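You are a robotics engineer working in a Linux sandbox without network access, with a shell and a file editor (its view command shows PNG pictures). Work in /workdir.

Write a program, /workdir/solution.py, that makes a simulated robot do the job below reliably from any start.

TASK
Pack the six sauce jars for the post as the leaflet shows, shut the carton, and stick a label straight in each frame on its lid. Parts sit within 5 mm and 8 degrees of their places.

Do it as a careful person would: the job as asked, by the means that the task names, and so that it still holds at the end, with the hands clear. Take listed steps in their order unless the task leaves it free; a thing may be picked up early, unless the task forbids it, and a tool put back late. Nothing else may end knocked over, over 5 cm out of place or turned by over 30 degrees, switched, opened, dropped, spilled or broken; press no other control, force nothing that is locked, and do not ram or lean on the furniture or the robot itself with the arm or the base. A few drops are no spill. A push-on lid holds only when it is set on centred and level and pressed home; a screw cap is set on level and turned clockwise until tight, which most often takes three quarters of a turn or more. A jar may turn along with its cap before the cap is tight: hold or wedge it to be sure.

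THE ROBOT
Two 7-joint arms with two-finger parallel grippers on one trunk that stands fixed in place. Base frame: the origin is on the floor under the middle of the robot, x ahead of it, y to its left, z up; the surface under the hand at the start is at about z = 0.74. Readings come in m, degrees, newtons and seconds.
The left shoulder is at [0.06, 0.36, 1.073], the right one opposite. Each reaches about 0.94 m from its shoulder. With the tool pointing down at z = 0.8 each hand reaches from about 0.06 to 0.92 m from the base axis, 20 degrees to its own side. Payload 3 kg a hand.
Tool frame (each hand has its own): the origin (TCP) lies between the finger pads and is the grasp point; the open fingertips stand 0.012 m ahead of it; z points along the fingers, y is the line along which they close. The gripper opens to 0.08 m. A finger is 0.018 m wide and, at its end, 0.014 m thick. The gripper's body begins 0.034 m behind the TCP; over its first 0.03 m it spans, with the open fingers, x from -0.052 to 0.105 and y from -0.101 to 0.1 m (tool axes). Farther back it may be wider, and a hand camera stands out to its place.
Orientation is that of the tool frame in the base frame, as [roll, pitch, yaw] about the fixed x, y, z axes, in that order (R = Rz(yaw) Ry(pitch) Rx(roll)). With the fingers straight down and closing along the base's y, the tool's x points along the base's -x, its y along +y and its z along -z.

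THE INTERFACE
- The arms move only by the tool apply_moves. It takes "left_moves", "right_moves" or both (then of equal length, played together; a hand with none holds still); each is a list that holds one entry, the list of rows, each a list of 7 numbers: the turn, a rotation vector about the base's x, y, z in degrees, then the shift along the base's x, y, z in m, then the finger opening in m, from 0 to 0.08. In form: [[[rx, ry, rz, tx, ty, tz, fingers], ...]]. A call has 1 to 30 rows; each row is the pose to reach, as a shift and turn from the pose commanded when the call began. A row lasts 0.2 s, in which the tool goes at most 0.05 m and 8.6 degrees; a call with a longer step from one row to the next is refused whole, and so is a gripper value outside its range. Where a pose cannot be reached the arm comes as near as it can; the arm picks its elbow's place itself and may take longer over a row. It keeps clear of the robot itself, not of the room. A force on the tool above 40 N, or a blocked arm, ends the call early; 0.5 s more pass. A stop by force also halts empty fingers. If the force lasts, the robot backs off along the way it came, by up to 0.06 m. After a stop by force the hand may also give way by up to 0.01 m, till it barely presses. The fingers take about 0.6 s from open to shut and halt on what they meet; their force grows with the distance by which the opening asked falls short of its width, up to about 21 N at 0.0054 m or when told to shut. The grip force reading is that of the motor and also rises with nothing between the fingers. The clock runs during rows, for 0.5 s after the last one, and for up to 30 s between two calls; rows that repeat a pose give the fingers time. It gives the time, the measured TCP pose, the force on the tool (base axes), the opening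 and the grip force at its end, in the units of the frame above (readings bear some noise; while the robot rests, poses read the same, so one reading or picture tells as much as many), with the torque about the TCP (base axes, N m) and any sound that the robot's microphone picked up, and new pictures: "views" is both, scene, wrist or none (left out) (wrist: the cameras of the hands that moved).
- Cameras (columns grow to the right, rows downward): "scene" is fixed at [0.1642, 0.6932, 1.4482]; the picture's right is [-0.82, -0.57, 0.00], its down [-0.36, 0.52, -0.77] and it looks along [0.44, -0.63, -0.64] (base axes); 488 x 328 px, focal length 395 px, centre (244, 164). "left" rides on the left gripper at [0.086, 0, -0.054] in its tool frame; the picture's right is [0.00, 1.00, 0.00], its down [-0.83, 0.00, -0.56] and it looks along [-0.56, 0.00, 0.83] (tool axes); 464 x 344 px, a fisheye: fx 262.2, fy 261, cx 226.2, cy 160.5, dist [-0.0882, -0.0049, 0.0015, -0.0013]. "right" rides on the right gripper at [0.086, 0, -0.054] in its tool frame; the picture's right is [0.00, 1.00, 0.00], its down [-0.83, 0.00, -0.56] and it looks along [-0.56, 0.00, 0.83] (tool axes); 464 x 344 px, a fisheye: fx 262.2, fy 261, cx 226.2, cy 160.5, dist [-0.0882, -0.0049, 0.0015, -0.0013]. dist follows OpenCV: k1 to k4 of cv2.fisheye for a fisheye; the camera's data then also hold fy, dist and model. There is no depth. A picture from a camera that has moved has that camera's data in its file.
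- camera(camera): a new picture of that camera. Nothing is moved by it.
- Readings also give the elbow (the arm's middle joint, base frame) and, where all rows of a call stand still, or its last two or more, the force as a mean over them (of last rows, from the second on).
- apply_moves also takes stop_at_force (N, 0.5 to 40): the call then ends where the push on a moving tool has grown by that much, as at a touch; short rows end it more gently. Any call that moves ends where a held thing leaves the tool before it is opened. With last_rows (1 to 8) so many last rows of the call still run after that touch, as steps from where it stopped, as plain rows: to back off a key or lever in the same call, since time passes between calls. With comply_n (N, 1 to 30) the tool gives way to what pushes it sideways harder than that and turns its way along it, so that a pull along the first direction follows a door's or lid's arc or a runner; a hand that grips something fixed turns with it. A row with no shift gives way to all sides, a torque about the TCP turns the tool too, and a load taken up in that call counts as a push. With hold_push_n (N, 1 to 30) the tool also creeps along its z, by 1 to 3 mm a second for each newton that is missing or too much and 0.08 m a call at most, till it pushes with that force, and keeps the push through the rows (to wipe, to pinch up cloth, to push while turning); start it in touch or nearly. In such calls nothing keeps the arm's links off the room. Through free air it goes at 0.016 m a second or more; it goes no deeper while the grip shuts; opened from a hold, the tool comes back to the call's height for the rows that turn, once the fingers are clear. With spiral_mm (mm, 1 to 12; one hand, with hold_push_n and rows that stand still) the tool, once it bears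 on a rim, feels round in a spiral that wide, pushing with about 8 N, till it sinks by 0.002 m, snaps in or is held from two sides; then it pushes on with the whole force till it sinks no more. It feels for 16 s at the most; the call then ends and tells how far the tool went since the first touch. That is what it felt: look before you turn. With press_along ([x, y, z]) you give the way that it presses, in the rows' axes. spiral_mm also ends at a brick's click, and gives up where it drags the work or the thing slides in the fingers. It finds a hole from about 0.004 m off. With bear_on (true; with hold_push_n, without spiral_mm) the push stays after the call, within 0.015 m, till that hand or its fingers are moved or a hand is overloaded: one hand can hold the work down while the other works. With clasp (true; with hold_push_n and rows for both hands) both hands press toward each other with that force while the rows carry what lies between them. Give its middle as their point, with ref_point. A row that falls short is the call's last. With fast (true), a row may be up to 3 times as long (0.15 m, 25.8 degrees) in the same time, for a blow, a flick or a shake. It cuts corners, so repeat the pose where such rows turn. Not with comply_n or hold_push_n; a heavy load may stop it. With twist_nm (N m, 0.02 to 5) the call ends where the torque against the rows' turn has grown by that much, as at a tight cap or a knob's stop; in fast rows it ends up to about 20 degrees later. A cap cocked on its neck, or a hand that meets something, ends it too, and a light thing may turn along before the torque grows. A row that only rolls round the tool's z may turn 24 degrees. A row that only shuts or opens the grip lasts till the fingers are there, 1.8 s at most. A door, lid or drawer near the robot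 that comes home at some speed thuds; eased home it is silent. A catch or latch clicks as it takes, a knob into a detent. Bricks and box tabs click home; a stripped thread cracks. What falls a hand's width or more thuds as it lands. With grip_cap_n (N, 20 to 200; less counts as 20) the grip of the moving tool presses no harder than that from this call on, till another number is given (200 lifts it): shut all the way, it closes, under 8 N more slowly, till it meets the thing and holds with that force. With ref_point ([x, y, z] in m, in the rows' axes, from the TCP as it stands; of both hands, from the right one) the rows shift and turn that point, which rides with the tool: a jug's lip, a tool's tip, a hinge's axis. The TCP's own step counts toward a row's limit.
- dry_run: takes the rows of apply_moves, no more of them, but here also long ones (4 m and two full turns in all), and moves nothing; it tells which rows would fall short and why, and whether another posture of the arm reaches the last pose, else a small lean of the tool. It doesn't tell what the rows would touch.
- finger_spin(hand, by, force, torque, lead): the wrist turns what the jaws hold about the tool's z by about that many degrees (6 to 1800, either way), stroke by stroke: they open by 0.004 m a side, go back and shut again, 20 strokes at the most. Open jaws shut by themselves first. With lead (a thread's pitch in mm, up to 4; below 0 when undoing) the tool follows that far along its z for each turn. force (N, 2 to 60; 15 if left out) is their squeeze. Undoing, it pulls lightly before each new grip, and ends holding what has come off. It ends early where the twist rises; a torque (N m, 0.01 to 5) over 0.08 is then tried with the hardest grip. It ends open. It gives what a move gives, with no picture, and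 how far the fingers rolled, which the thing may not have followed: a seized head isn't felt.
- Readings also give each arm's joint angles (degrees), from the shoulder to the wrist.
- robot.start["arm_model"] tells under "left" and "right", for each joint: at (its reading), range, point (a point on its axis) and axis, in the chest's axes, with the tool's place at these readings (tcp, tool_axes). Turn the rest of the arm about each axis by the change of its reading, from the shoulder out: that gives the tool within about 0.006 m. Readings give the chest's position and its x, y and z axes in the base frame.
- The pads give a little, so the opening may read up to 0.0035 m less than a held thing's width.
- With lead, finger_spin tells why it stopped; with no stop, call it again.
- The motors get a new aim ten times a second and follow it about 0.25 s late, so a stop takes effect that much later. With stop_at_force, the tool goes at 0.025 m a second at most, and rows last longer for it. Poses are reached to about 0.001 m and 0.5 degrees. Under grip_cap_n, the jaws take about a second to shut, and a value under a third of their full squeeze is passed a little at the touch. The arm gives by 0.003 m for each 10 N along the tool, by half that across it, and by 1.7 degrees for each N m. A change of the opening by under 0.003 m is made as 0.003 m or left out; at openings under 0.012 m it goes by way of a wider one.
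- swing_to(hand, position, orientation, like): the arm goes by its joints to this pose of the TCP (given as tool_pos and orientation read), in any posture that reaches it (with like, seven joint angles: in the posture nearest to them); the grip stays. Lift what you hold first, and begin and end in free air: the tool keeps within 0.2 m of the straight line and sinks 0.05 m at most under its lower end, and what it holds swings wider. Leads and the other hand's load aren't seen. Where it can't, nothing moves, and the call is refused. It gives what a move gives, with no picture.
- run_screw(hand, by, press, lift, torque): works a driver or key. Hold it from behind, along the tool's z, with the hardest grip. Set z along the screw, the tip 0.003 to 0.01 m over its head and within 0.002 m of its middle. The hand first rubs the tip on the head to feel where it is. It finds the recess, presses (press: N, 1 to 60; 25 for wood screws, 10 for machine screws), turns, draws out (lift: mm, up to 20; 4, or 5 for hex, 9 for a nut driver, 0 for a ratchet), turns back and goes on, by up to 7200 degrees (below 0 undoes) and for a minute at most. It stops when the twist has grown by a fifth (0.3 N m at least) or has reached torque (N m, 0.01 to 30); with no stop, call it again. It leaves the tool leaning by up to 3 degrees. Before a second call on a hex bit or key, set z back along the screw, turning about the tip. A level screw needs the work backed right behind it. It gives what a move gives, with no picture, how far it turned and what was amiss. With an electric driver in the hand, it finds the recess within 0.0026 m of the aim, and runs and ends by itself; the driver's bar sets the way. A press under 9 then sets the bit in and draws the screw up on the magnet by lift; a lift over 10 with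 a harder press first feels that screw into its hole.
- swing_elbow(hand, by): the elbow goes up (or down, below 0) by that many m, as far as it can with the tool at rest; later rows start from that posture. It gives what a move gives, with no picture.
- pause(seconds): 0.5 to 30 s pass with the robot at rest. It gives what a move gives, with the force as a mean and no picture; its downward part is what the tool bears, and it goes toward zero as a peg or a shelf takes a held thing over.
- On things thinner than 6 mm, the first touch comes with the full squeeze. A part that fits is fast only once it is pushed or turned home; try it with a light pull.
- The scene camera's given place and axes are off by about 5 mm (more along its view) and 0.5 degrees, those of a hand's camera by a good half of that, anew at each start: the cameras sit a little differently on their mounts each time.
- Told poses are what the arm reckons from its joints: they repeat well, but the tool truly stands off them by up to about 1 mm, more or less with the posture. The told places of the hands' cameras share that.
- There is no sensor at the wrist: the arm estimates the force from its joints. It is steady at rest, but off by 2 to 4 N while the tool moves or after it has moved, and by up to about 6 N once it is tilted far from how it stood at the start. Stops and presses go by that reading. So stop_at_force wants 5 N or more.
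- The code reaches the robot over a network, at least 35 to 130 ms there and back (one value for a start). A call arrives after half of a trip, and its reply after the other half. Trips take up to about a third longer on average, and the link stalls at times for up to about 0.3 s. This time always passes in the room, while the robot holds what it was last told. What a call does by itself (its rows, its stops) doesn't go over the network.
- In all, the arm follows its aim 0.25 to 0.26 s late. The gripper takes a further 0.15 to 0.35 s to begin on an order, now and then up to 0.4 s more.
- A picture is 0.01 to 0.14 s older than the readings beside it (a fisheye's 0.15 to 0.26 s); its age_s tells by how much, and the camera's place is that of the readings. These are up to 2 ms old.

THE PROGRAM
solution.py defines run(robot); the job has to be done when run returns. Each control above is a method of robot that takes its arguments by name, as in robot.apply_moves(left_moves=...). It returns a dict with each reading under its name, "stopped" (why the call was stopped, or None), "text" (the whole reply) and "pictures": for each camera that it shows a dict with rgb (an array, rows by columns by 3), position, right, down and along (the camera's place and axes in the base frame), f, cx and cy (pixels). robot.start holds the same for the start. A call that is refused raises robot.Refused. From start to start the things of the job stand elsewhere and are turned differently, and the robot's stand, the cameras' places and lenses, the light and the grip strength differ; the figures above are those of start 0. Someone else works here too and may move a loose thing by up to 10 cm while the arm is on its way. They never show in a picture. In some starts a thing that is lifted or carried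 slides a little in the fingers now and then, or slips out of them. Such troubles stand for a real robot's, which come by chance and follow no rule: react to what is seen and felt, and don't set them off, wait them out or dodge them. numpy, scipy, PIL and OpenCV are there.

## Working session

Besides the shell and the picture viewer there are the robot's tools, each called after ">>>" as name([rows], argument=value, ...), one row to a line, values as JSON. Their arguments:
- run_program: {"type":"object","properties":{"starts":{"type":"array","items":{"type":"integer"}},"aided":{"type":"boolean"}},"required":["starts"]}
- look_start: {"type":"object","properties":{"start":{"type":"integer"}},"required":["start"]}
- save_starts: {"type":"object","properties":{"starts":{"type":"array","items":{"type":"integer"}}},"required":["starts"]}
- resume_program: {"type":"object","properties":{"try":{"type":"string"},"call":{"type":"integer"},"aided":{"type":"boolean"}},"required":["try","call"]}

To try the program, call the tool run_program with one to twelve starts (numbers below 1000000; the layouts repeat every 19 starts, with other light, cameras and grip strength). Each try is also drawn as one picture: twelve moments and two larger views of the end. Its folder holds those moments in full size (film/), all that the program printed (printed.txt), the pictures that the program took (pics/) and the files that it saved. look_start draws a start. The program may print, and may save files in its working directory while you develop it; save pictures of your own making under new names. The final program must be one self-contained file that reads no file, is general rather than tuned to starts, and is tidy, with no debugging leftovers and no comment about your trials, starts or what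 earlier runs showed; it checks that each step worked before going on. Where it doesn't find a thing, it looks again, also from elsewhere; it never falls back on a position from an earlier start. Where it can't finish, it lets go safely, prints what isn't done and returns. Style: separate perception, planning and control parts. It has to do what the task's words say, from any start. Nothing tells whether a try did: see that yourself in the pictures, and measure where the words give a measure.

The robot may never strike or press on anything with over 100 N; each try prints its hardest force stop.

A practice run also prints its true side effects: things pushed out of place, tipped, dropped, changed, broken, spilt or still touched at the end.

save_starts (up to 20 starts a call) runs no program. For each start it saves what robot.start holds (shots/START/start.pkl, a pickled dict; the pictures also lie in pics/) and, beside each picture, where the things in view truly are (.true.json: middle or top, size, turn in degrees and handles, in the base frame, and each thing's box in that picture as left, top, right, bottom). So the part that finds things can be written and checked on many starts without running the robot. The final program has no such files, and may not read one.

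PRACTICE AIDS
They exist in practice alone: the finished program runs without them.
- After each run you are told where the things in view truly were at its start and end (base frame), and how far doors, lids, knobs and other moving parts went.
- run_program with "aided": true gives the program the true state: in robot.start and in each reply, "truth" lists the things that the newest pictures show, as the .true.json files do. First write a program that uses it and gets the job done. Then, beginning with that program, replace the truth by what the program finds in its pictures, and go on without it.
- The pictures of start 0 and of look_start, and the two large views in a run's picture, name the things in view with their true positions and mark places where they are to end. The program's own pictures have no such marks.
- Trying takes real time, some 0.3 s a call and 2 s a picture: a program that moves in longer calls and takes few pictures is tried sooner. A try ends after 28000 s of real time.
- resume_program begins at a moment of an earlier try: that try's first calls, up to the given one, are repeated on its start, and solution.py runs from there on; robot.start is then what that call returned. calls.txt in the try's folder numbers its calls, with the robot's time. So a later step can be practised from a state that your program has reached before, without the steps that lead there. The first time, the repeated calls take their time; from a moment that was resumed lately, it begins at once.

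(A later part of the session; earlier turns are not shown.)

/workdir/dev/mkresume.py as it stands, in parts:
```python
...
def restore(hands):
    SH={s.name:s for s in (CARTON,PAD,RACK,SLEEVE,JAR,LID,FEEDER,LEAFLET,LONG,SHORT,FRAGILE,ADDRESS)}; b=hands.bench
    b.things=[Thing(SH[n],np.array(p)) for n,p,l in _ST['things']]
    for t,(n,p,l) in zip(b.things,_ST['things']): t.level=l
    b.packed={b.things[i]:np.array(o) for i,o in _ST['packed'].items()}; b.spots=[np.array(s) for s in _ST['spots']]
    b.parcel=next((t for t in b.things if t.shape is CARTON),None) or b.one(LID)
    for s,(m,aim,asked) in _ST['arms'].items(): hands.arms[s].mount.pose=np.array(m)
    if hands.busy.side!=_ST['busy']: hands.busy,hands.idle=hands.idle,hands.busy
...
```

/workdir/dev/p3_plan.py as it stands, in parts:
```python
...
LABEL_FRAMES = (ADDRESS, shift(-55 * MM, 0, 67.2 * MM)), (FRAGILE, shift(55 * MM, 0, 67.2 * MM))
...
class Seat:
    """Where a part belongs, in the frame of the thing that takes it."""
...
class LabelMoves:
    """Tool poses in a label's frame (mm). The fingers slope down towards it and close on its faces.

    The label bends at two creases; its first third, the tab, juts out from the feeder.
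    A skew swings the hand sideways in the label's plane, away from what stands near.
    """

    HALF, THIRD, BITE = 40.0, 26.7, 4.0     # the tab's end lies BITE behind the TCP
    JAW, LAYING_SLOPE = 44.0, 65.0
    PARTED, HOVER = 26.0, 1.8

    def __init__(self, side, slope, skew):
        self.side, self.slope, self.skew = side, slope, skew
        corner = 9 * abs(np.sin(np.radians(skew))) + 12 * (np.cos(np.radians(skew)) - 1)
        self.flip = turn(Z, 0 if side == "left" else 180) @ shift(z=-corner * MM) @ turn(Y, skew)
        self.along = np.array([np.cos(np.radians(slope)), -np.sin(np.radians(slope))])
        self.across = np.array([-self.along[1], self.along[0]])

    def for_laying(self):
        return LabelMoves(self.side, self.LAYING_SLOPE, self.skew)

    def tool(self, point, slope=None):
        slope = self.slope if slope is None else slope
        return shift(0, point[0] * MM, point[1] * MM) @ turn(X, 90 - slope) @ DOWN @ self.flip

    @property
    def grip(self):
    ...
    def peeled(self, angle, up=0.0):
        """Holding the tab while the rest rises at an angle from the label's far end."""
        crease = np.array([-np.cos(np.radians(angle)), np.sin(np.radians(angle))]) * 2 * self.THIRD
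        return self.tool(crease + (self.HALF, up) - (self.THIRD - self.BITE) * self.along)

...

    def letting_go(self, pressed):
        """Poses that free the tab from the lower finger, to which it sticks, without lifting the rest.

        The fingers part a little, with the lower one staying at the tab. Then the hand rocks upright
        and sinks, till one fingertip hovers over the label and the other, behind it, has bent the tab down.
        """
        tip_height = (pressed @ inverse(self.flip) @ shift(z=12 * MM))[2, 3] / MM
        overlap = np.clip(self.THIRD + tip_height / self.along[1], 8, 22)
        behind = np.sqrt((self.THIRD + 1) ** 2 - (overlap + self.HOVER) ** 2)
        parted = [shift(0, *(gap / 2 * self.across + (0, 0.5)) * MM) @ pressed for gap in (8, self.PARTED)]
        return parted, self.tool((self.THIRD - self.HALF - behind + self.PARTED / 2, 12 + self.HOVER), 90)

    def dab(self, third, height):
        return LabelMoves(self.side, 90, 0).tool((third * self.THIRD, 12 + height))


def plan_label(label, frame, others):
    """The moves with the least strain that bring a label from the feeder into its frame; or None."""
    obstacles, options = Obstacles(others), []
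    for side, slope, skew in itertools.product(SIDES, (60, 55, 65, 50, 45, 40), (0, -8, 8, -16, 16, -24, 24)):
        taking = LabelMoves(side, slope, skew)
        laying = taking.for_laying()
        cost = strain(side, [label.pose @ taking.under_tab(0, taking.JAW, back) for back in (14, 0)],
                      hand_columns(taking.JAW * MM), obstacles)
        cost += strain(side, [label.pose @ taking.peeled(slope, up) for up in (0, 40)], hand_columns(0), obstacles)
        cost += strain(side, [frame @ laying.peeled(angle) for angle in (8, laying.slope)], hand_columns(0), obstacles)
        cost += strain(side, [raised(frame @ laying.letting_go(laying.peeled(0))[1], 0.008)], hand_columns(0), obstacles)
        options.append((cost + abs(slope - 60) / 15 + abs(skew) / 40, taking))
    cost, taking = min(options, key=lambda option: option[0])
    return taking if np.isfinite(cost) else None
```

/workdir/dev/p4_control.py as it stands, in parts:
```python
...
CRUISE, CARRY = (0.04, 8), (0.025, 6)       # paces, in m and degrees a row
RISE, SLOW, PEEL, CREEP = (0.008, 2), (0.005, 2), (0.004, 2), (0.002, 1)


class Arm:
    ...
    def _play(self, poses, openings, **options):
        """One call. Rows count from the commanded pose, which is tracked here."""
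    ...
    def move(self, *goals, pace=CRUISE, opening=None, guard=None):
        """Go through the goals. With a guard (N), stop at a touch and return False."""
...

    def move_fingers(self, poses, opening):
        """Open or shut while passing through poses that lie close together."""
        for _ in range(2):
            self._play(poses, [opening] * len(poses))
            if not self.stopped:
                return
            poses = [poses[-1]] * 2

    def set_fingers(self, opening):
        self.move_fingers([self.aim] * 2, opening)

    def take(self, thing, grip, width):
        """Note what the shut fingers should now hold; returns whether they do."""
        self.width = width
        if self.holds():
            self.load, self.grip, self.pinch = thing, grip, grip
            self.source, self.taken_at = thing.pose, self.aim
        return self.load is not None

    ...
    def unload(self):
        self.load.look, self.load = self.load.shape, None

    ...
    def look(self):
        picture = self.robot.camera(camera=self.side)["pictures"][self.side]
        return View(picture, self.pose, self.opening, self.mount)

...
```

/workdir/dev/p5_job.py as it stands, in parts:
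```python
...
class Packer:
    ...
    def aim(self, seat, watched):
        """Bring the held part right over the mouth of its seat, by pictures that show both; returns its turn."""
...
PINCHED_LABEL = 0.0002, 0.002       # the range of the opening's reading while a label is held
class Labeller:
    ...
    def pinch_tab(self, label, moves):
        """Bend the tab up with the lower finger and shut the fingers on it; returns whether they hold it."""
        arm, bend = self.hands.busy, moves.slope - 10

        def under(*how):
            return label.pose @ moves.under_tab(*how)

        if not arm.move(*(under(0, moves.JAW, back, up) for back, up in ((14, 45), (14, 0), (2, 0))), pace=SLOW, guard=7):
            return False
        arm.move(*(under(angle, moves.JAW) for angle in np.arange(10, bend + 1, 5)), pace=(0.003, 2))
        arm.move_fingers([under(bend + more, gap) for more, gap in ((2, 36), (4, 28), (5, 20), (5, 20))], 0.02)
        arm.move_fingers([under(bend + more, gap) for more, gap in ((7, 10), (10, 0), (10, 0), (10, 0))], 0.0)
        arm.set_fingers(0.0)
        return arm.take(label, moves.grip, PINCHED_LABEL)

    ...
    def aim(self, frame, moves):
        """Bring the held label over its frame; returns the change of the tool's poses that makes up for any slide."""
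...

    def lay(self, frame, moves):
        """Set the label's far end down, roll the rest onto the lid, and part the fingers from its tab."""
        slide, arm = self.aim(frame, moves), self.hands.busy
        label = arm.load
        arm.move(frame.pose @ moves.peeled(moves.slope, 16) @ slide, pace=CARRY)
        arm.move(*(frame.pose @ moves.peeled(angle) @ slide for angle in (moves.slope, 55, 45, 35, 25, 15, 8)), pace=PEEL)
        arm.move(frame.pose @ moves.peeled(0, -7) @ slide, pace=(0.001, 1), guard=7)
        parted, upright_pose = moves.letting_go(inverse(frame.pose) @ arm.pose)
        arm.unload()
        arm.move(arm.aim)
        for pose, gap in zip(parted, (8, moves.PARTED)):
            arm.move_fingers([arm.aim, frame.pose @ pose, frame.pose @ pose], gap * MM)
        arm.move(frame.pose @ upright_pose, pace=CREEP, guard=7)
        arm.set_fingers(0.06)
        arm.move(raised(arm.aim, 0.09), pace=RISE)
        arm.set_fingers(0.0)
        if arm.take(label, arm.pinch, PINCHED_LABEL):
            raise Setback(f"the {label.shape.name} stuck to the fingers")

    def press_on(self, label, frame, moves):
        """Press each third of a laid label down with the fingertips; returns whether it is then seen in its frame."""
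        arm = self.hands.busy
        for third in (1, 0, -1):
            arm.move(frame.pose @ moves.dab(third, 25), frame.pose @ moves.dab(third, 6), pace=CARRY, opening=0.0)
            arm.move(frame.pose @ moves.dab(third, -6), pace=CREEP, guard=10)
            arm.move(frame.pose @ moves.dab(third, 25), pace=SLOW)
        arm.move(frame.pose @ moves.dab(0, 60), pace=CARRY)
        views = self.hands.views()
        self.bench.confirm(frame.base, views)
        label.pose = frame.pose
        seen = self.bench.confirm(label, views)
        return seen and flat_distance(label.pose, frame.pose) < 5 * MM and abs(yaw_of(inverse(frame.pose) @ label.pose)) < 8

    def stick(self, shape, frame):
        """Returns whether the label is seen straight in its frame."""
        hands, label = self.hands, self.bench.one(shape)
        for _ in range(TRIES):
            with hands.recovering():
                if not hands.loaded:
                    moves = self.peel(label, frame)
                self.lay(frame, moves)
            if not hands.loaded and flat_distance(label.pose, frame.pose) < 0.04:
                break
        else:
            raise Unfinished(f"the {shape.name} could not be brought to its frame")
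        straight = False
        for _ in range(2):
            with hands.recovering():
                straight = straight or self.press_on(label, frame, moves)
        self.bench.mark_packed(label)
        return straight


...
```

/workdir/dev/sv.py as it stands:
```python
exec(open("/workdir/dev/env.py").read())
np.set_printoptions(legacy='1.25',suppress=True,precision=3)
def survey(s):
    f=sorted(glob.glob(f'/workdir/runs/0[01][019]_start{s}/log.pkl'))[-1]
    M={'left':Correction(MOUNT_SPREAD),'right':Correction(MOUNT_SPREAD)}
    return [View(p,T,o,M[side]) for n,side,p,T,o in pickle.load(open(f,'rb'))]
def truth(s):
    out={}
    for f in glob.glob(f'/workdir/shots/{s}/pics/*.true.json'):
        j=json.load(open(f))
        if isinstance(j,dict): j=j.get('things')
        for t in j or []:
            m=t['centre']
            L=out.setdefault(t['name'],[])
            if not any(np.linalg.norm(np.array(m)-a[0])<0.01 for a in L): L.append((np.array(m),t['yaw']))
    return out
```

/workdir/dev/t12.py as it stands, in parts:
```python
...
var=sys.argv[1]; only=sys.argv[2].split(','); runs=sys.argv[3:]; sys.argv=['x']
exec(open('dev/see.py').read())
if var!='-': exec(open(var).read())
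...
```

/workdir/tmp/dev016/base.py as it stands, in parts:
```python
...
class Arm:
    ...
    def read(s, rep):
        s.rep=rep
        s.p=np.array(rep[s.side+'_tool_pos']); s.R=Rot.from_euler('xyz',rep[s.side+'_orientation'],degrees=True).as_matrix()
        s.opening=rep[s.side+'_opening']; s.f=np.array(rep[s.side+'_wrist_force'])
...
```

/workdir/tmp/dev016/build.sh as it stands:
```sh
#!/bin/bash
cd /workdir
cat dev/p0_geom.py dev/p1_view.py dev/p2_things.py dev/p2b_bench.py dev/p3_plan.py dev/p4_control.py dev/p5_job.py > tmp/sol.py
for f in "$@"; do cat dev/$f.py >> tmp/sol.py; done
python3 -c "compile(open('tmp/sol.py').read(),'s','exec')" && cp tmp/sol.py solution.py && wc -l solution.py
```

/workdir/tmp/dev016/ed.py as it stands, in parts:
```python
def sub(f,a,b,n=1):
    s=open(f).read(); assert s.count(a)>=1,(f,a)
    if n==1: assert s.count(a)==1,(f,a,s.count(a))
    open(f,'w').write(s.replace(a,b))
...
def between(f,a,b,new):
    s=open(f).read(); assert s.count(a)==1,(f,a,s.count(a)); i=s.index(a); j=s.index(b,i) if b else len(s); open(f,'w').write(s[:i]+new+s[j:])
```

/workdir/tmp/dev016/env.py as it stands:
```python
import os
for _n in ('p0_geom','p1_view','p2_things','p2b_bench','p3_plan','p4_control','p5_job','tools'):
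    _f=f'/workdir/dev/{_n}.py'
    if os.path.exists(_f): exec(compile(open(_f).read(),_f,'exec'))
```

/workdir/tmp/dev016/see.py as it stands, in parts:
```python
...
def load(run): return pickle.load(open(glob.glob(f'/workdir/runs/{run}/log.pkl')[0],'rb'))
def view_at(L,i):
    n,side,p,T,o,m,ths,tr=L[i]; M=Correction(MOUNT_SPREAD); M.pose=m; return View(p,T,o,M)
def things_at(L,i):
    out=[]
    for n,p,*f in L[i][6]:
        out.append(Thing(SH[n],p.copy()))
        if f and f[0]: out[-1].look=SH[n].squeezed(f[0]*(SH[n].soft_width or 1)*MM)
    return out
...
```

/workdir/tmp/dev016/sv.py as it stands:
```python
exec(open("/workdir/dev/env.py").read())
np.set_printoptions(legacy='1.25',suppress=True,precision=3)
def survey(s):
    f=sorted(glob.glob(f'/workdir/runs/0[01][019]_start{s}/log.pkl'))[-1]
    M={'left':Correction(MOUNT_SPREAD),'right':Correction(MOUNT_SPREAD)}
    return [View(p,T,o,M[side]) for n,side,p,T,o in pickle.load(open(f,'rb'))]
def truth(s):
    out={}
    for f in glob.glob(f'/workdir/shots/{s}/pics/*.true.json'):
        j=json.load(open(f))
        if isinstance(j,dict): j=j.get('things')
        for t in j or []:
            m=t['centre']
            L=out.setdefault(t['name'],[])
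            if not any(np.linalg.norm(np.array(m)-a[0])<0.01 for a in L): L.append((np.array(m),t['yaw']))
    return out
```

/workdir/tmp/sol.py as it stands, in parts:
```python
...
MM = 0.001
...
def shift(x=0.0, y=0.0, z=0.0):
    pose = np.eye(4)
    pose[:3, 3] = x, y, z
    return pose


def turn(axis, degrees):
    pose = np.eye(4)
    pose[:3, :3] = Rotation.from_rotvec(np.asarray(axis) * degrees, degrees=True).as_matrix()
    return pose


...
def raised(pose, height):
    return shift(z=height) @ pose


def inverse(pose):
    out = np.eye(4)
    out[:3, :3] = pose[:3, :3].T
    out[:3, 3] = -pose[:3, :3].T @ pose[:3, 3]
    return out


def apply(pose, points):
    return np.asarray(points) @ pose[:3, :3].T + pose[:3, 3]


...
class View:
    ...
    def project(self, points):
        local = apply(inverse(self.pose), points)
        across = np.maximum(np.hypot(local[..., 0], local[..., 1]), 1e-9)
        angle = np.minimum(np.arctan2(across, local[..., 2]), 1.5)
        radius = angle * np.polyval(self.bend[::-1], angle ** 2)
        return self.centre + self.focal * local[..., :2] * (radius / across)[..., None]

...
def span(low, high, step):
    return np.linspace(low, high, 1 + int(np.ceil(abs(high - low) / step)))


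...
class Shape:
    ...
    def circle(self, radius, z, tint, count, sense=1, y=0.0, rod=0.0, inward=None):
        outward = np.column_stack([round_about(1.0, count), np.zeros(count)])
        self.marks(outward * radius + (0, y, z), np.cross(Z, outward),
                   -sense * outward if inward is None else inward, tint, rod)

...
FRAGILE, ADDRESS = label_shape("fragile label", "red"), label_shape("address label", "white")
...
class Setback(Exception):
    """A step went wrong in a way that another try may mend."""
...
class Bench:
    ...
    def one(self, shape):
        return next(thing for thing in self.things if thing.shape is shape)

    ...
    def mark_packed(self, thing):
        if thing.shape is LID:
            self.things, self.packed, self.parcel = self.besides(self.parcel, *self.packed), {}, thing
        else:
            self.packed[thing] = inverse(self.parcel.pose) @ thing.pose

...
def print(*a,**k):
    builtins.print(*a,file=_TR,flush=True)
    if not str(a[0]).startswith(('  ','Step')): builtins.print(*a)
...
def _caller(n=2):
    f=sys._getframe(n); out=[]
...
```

View /workdir/tmp/a.png

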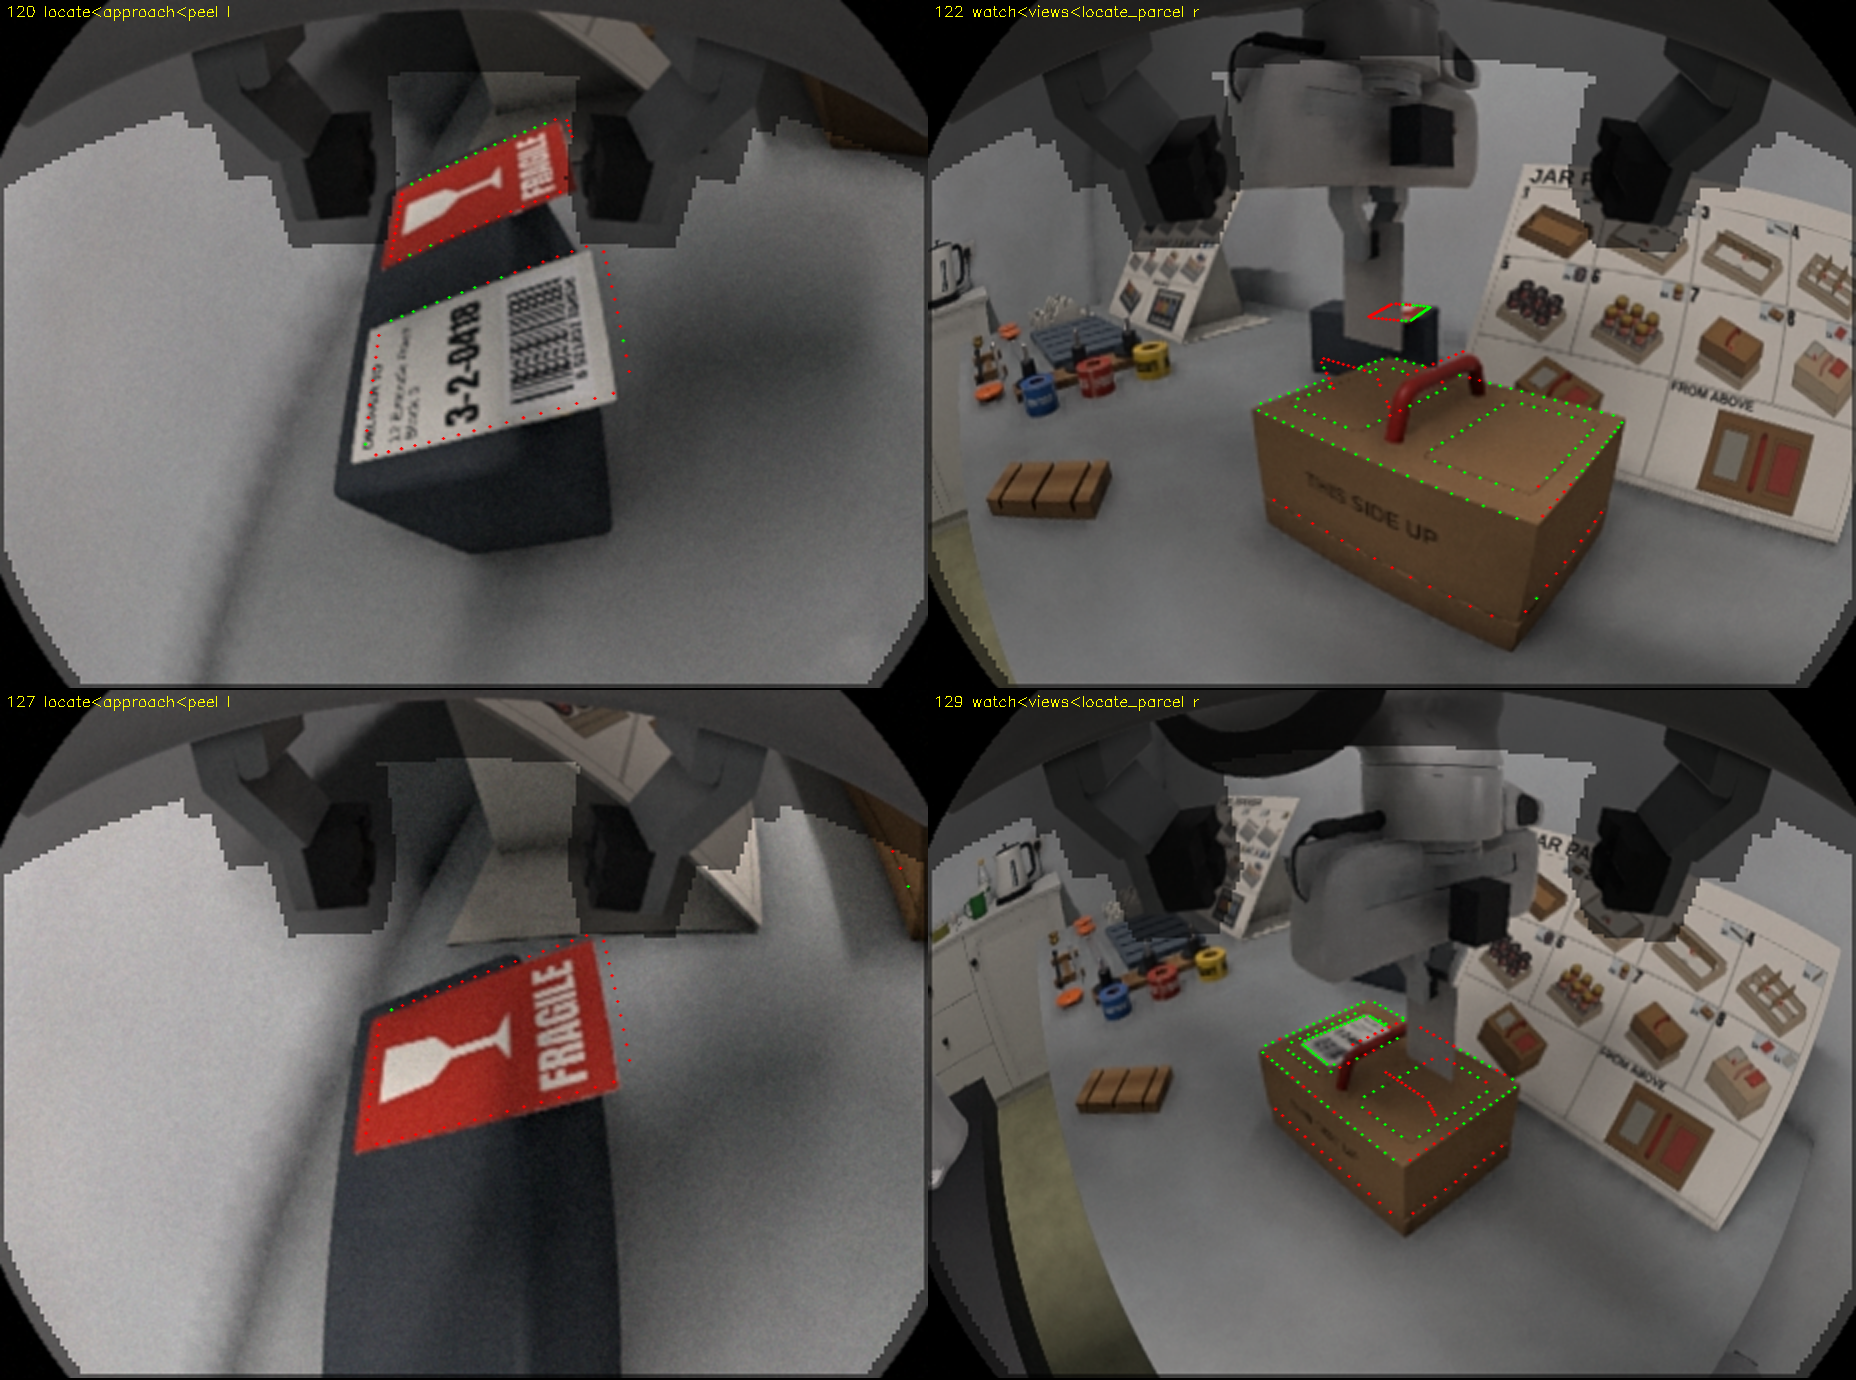

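```bash
cd /workdir; cat > dev/t13.py <<'EOF'
# zoom on hanging labels: nominal outline (yellow) and own camera's view
import sys
runs=sys.argv[1:]; sys.argv=['x']
exec(open('dev/see.py').read())
ims=[];own=[]
for run in runs:
    L=load(run)
    for i,(nm,side,p,T,o,m,ths,tr) in enumerate(L):
        held=[k for k,th in enumerate(ths) if len(th)>2 and th[2] and 'label' in th[0]]
        if not held or not nm.startswith('views'): continue
        part=things_at(L,i)[held[0]]
        for v,out,sz in ((view_at(L,i+1),ims,45),(view_at(L,i),own,45)):
            c=v.project(apply(part.pose,[0,0.012,0]) if out is ims else apply(part.pose,[0,0.04,0])); x0,y0=int(c[0])-sz,int(c[1])-sz; sc=5
            im=L[i+(out is ims)][2]['rgb'][y0:y0+2*sz,x0:x0+2*sz,::-1]
            im=(np.clip(im/255*1.3,0,1)**0.8*255).astype(np.uint8); im=cv2.resize(im,None,fx=sc,fy=sc,interpolation=cv2.INTER_CUBIC)
            for q in [(-25,40,0),(25,40,0),(-25,-40,0),(25,-40,0),(-25,33,0),(25,33,0)]:
                u=(v.project(apply(part.pose,np.array(q)*MM))-(x0,y0)+0.5)*sc
                cv2.circle(im,tuple(int(a) for a in u),2,(0,255,255) if abs(q[1])==40 else (255,0,255),-1)
            cv2.putText(im,f'{run[4:]} {i}',(3,14),0,0.45,(0,255,255),1); out.append(im)
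cv2.imwrite('tmp/a.png',np.vstack([np.hstack(ims),np.hstack(own)]))
EOF
python3 dev/t13.py 021_start23 021_start25 && echo ok
```

```text
ok
```

View /workdir/tmp/a.png

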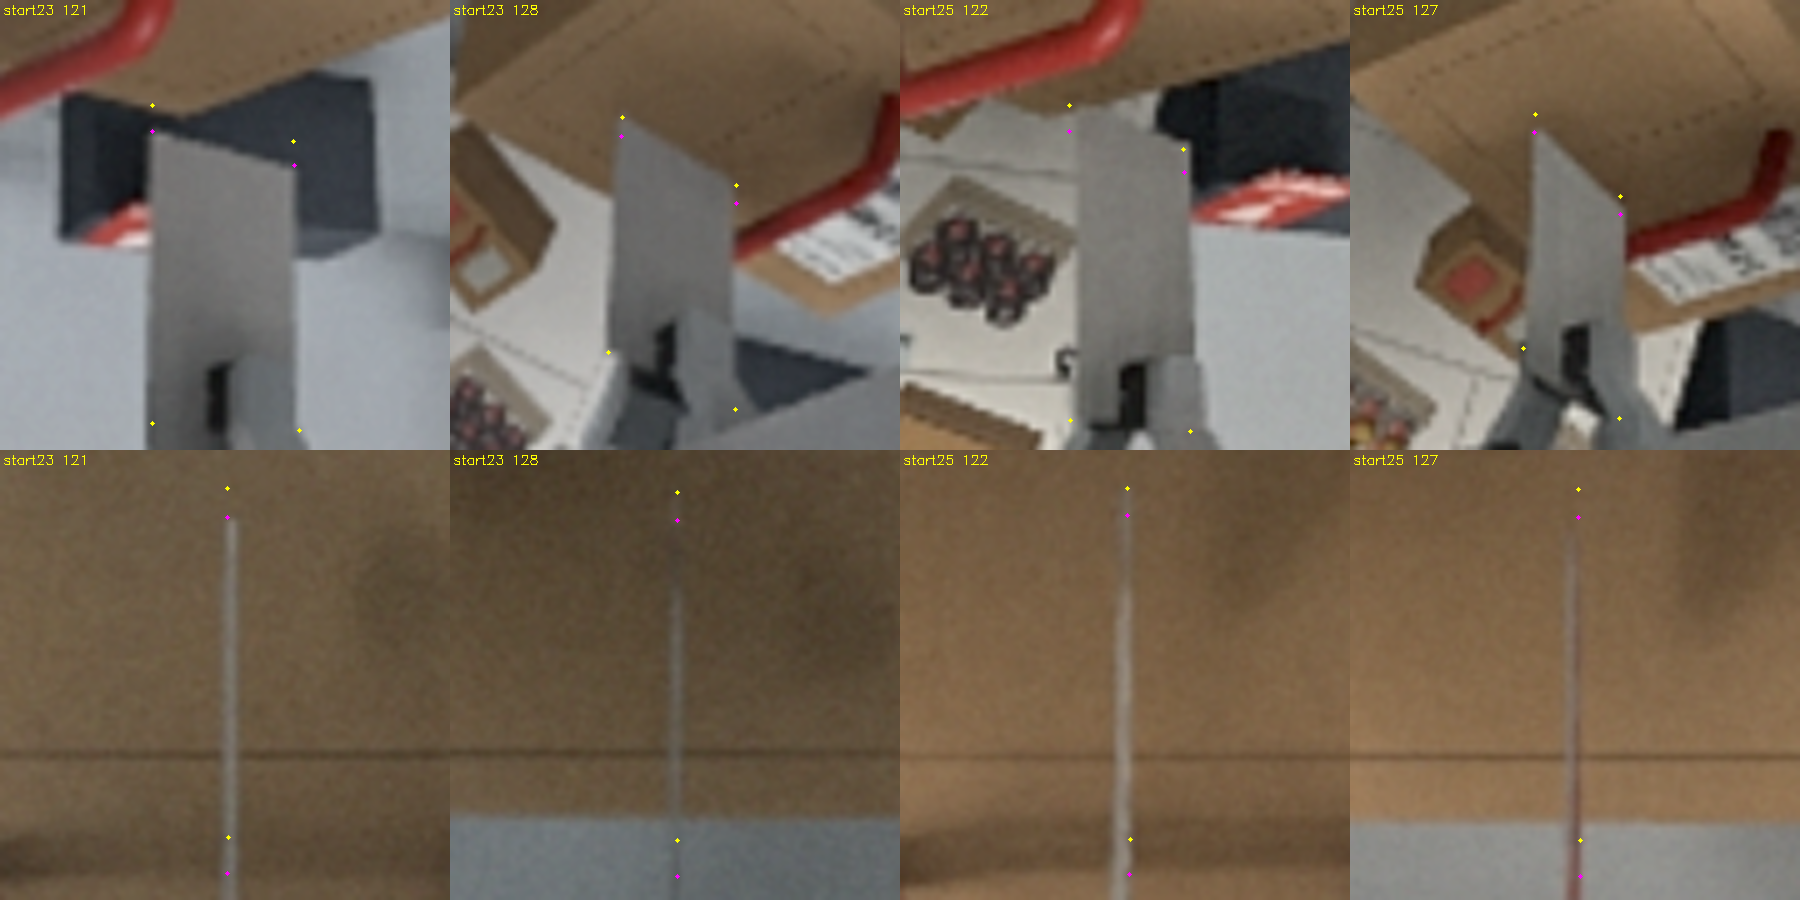

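```bash
cd /workdir; cp dev/p3_plan.py tmp/p3_021.py; cp dev/p5_job.py tmp/p5_021.py; cp dev/p4_control.py tmp/p4_021.py; python3 - <<'EOF'
exec(open('dev/ed.py').read())
sub(C,'''    def move_fingers(self, poses, opening):
        """Open or shut while passing through poses that lie close together."""
        for _ in range(2):
            self._play(poses, [opening] * len(poses))
            if not self.stopped:
                return
            poses = [poses[-1]] * 2

    def set_fingers(self, opening):
        self.move_fingers([self.aim] * 2, opening)
''','''    def set_fingers(self, opening, pose=None):
        """Open or shut, and meanwhile go to a pose that lies close by."""
        goal = self.aim if pose is None else pose
        for _ in range(2):
            poses = [self.aim, goal] + [goal] * (pose is not None)
            self._play(poses, [opening] * len(poses))
            if not self.stopped:
                return

    def open_one_finger(self, opening, side):
        """Open with the finger on one side (of the tool's y) alone; in small steps, as the fingers lag behind the arm."""
        start, first = self.aim, self.asked
        for gap in span(first, opening, FINGER_STEP)[1:]:
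            self.set_fingers(gap, start @ shift(y=side * (gap - first) / 2))
''')
sub(C,'''RISE, SLOW, PEEL, CREEP = (0.008, 2), (0.005, 2), (0.004, 2), (0.002, 1)
''','''RISE, SLOW, PEEL, CREEP = (0.008, 2), (0.005, 2), (0.004, 2), (0.002, 1)
FINGER_STEP = 0.0065
''')
between(P,'''    JAW, LAYING_SLOPE = 44.0, 65.0''','''    def for_laying(self):''','''    JAW, LAYING_SLOPE = 44.0, 65.0

    def __init__(self, side, slope, skew):
        self.side, self.slope, self.skew = side, slope, skew
        self.upper = 1 if side == "left" else -1        # the upper finger's side, along the tool's y
        corner = 9 * abs(np.sin(np.radians(skew))) + 12 * (np.cos(np.radians(skew)) - 1)
        self.flip = turn(Z, 90 - 90 * self.upper) @ shift(z=-corner * MM) @ turn(Y, skew)
        self.along = np.array([np.cos(np.radians(slope)), -np.sin(np.radians(slope))])
        self.across = np.array([-self.along[1], self.along[0]])

''')
between(P,'''    def letting_go(self, pressed):''','''    def dab(self, third, height):''','''    def overlap(self, grip):
        """How far the tab reaches in between the fingertips."""
        return np.clip(12 - apply(self.flip @ grip, -self.HALF * MM * Y)[2] / MM, 4, 23)

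    def laid(self, overlap):
        """The label lies on the lid up to its tab, as nearly as it can with the lower finger clear of the lid."""
        clearance = (overlap - self.THIRD) * self.along[1] - 14 * self.along[0]
        return self.peeled(0, max(2 - clearance, -1))

    def holding_down(self, overlap, height):
        """The upper fingertip over the label's middle, with the tab still leaning on the lower one; and their gap."""
        gap = 6 + np.sqrt(self.THIRD ** 2 - (overlap + 2.5) ** 2)
        return self.tool((self.THIRD - self.HALF + 7 - gap / 2, 14 + height), 94), gap * MM

''')
sub(P,'''[raised(frame @ laying.letting_go(laying.peeled(0))[1], 0.008)]''','''[frame @ laying.holding_down(16, 10)[0]]''')
sub(J,'''        arm.move_fingers([under(bend + more, gap) for more, gap in ((2, 36), (4, 28), (5, 20), (5, 20))], 0.02)
        arm.move_fingers([under(bend + more, gap) for more, gap in ((7, 10), (10, 0), (10, 0), (10, 0))], 0.0)
''','''        for gap in span(moves.JAW, 0, FINGER_STEP / MM)[1:]:
            arm.set_fingers(gap * MM, under(moves.slope - 10 * gap / moves.JAW, gap))
''')
between(J,'''    def lay(self, frame, moves):''','''    def press_on(self''','''    def lay(self, frame, moves):
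        """Set the label's far end down and roll the rest onto the lid, up to the tab."""
        slide, arm = self.aim(frame, moves), self.hands.busy
        arm.move(frame.pose @ moves.peeled(moves.slope, 16) @ slide, pace=CARRY)
        arm.move(*(frame.pose @ moves.peeled(angle) @ slide for angle in (moves.slope, 55, 45, 35, 25, 15, 8)), pace=PEEL)
        arm.move(frame.pose @ moves.laid(moves.overlap(arm.grip)) @ slide, pace=CREEP, guard=7)

    def let_go(self, frame, moves):
        """The tab sticks to the lower finger: the upper one holds the label down while that one pulls free."""
        arm = self.hands.busy
        label, overlap = arm.load, moves.overlap(arm.grip)
        (over, gap), (down, _) = (moves.holding_down(overlap, height) for height in (3, -4))
        arm.unload()
        arm.open_one_finger(gap, moves.upper)
        arm.move(frame.pose @ over, pace=CREEP)
        arm.move(frame.pose @ down, pace=CREEP, guard=7)
        arm.open_one_finger(0.05, -moves.upper)
        arm.move(raised(arm.aim, 0.09), pace=RISE)
        arm.set_fingers(0.0)
        if arm.take(label, arm.pinch, PINCHED_LABEL):
            raise Setback(f"the {label.shape.name} stuck to the fingers")

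''')
sub(J,'''                self.lay(frame, moves)
''','''                self.lay(frame, moves)
                self.let_go(frame, moves)
''')
EOF
cat dev/ed.py; cat > dev/xlabel.py <<'EOF'

_BITE2=float(open('/workdir/tmp/bite.txt').read()) if False else BITEVAL
_play1=Arm._play
def _play2(self,poses,openings,**kw):
    _play1(self,poses,openings,**kw)
    c=_caller()
    if ('let_go' in c and _T['n']%3==0) or c.startswith('move<let_go'): self.look()
Arm._play=_play2
_ut=LabelMoves.under_tab
def _ut2(self,*a): return _ut(self,*a)@inverse(self.flip)@shift(z=_BITE2*MM)@self.flip
LabelMoves.under_tab=_ut2
def leaflet_steps(hands, flaws):
    bench, labeller = hands.bench, Labeller(hands)
    yield "restore"
    restore(hands); arm=hands.busy; label=bench.one(ADDRESS); moves=LabelMoves('left',65,0); arm.asked=0.0
    assert arm.take(label,moves.grip,PINCHED_LABEL)
    frame=Seat(bench.parcel,LABEL_FRAMES[0][1])
    labeller.lay(frame,moves); labeller.let_go(frame,moves); print('straight',labeller.press_on(label,frame,moves)); bench.mark_packed(label)
    for shape, offset in LABEL_FRAMES[1:]:
        yield f"the {shape.name}"
        if not labeller.stick(shape, Seat(bench.parcel, offset)):
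            flaws.append(f"the {shape.name} is not seen straight in its frame")
EOF
sed -i 's/^_BITE2=.*/_BITE2=6.0/' dev/xlabel.py; grep -n "move_fingers" dev/p*.py; dev/build.sh tail xstate xlabel; python3 - <<'EOF'
exec(open('dev/env.py').read())
np.set_printoptions(suppress=True,precision=1)
for sk in (0,-16):
  m=LabelMoves('left',65,sk); print(m.overlap(m.grip))
  for ov in (8,16,23):
    p,g=m.holding_down(ov,0); l=m.laid(ov)
    pts=np.array([(x,s*(g/2/MM+d),12) for s in (-1,1) for d in (0,14) for x in (-9,9)])*MM
    print(ov,g,(apply(p,pts)/MM)[:,1:].tolist()[::2] if sk==0 else (apply(p,pts)/MM)[:,2], l[:3,3]/MM)
EOF
```

```text
def sub(f,a,b,n=1):
    s=open(f).read(); assert s.count(a)>=1,(f,a)
    if n==1: assert s.count(a)==1,(f,a,s.count(a))
    open(f,'w').write(s.replace(a,b))
G='dev/p0_geom.py'; V='dev/p1_view.py'; T='dev/p2_things.py'; B='dev/p2b_bench.py'; P='dev/p3_plan.py'; C='dev/p4_control.py'; J='dev/p5_job.py'

def between(f,a,b,new):
    s=open(f).read(); assert s.count(a)==1,(f,a,s.count(a)); i=s.index(a); j=s.index(b,i) if b else len(s); open(f,'w').write(s[:i]+new+s[j:])
2025 solution.py
15.999999999999996
8 0.030548727054574544 [[-37.6485971576384, 3.0947171352315483], [-51.614493861275946, 4.0713077676493015], [-7.174285266795149, 0.9637456585326678], [6.791611436842391, -0.012844973885085126]] [  0.  -23.   19.6]
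16 0.025252012881774206 [[-32.35833424959458, 2.909977083669007], [-46.32423095323211, 3.8865677160867613], [-7.1678340020386395, 1.1484857100952095], [6.798062701598901, 0.17189507767745651]] [  0.  -23.   19.6]
23 0.013914543574963752 [[-21.034673695490206, 2.514546143656331], [-35.00057039912775, 3.491136776074086], [-7.154025249332553, 1.5439166501078851], [6.81187145430499, 0.5673260176901306]] [  0.  -23.   25.1]
15.99999999999999
8 0.030548727054574544 [ 8.   3.1  9.   4.1  5.9  1.   4.9 -0. ] [  0.  -23.8  21.4]
16 0.025252012881774206 [7.9 2.9 8.8 3.9 6.1 1.1 5.1 0.2] [  0.  -23.8  21.4]
23 0.013914543574963752 [7.5 2.5 8.4 3.5 6.5 1.5 5.5 0.6] [  0.  -23.8  27. ]
```

>>> resume_program(try="018_start13", call=377, aided=true)

```text
start 13: the program ran to its end; ended at 1038 s after 111 calls; force stops 0; side effects: none; picture: runs/022_start13/film.png
truly, at the start (base frame, m): jar carton middle [0.626, 0.053, 0.763], turned -95.0 degrees; foam pad middle [0.428, 0.075, 0.745], turned -100.0 degrees; long divider middle [0.44, 0.285, 0.764], turned -100.0 degrees; short divider middle [0.399, 0.292, 0.764], turned -100.0 degrees; short divider middle [0.357, 0.299, 0.764], turned -100.0 degrees; net sleeve middle [0.375, -0.087, 0.764], turned 94.0 degrees; sauce jar middle [0.548, -0.115, 0.775], turned -140.0 degrees; net sleeve middle [0.36, -0.169, 0.764], turned -153.0 degrees; sauce jar middle [0.547, -0.196, 0.775], turned -117.0 degrees; net sleeve middle [0.368, -0.28, 0.764], turned 124.0 degrees; sauce jar middle [0.585, -0.269, 0.775], turned 169.0 degrees; net sleeve middle [0.465, -0.11, 0.764], turned -8.0 degrees; sauce jar middle [0.661, -0.098, 0.775], turned -65.0 degrees; net sleeve middle [0.454, -0.197, 0.764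], turned 155.0 degrees; sauce jar middle [0.695, -0.218, 0.775], turned -77.0 degrees; net sleeve middle [0.713, -0.292, 0.764], turned 6.0 degrees
truly, at the end (base frame, m): jar carton middle [0.63, 0.048, 0.763], turned -93.0 degrees; carton lid middle [0.631, 0.047, 0.815], turned 87.0 degrees; address label middle [0.629, 0.103, 0.831], turned -92.0 degrees; fragile label middle [0.621, -0.008, 0.831], turned -93.0 degrees; blue label roll middle [0.443, 0.543, 0.76], turned -10.0 degrees; red label roll middle [0.533, 0.543, 0.76], turned -90.0 degrees; yellow label roll middle [0.623, 0.543, 0.76], turned -50.0 degrees; divider stand middle [0.398, 0.292, 0.749], turned -100.0 degrees
straight True
Not done: the fragile label is not seen straight in its frame.
cpu 4.741762655
```

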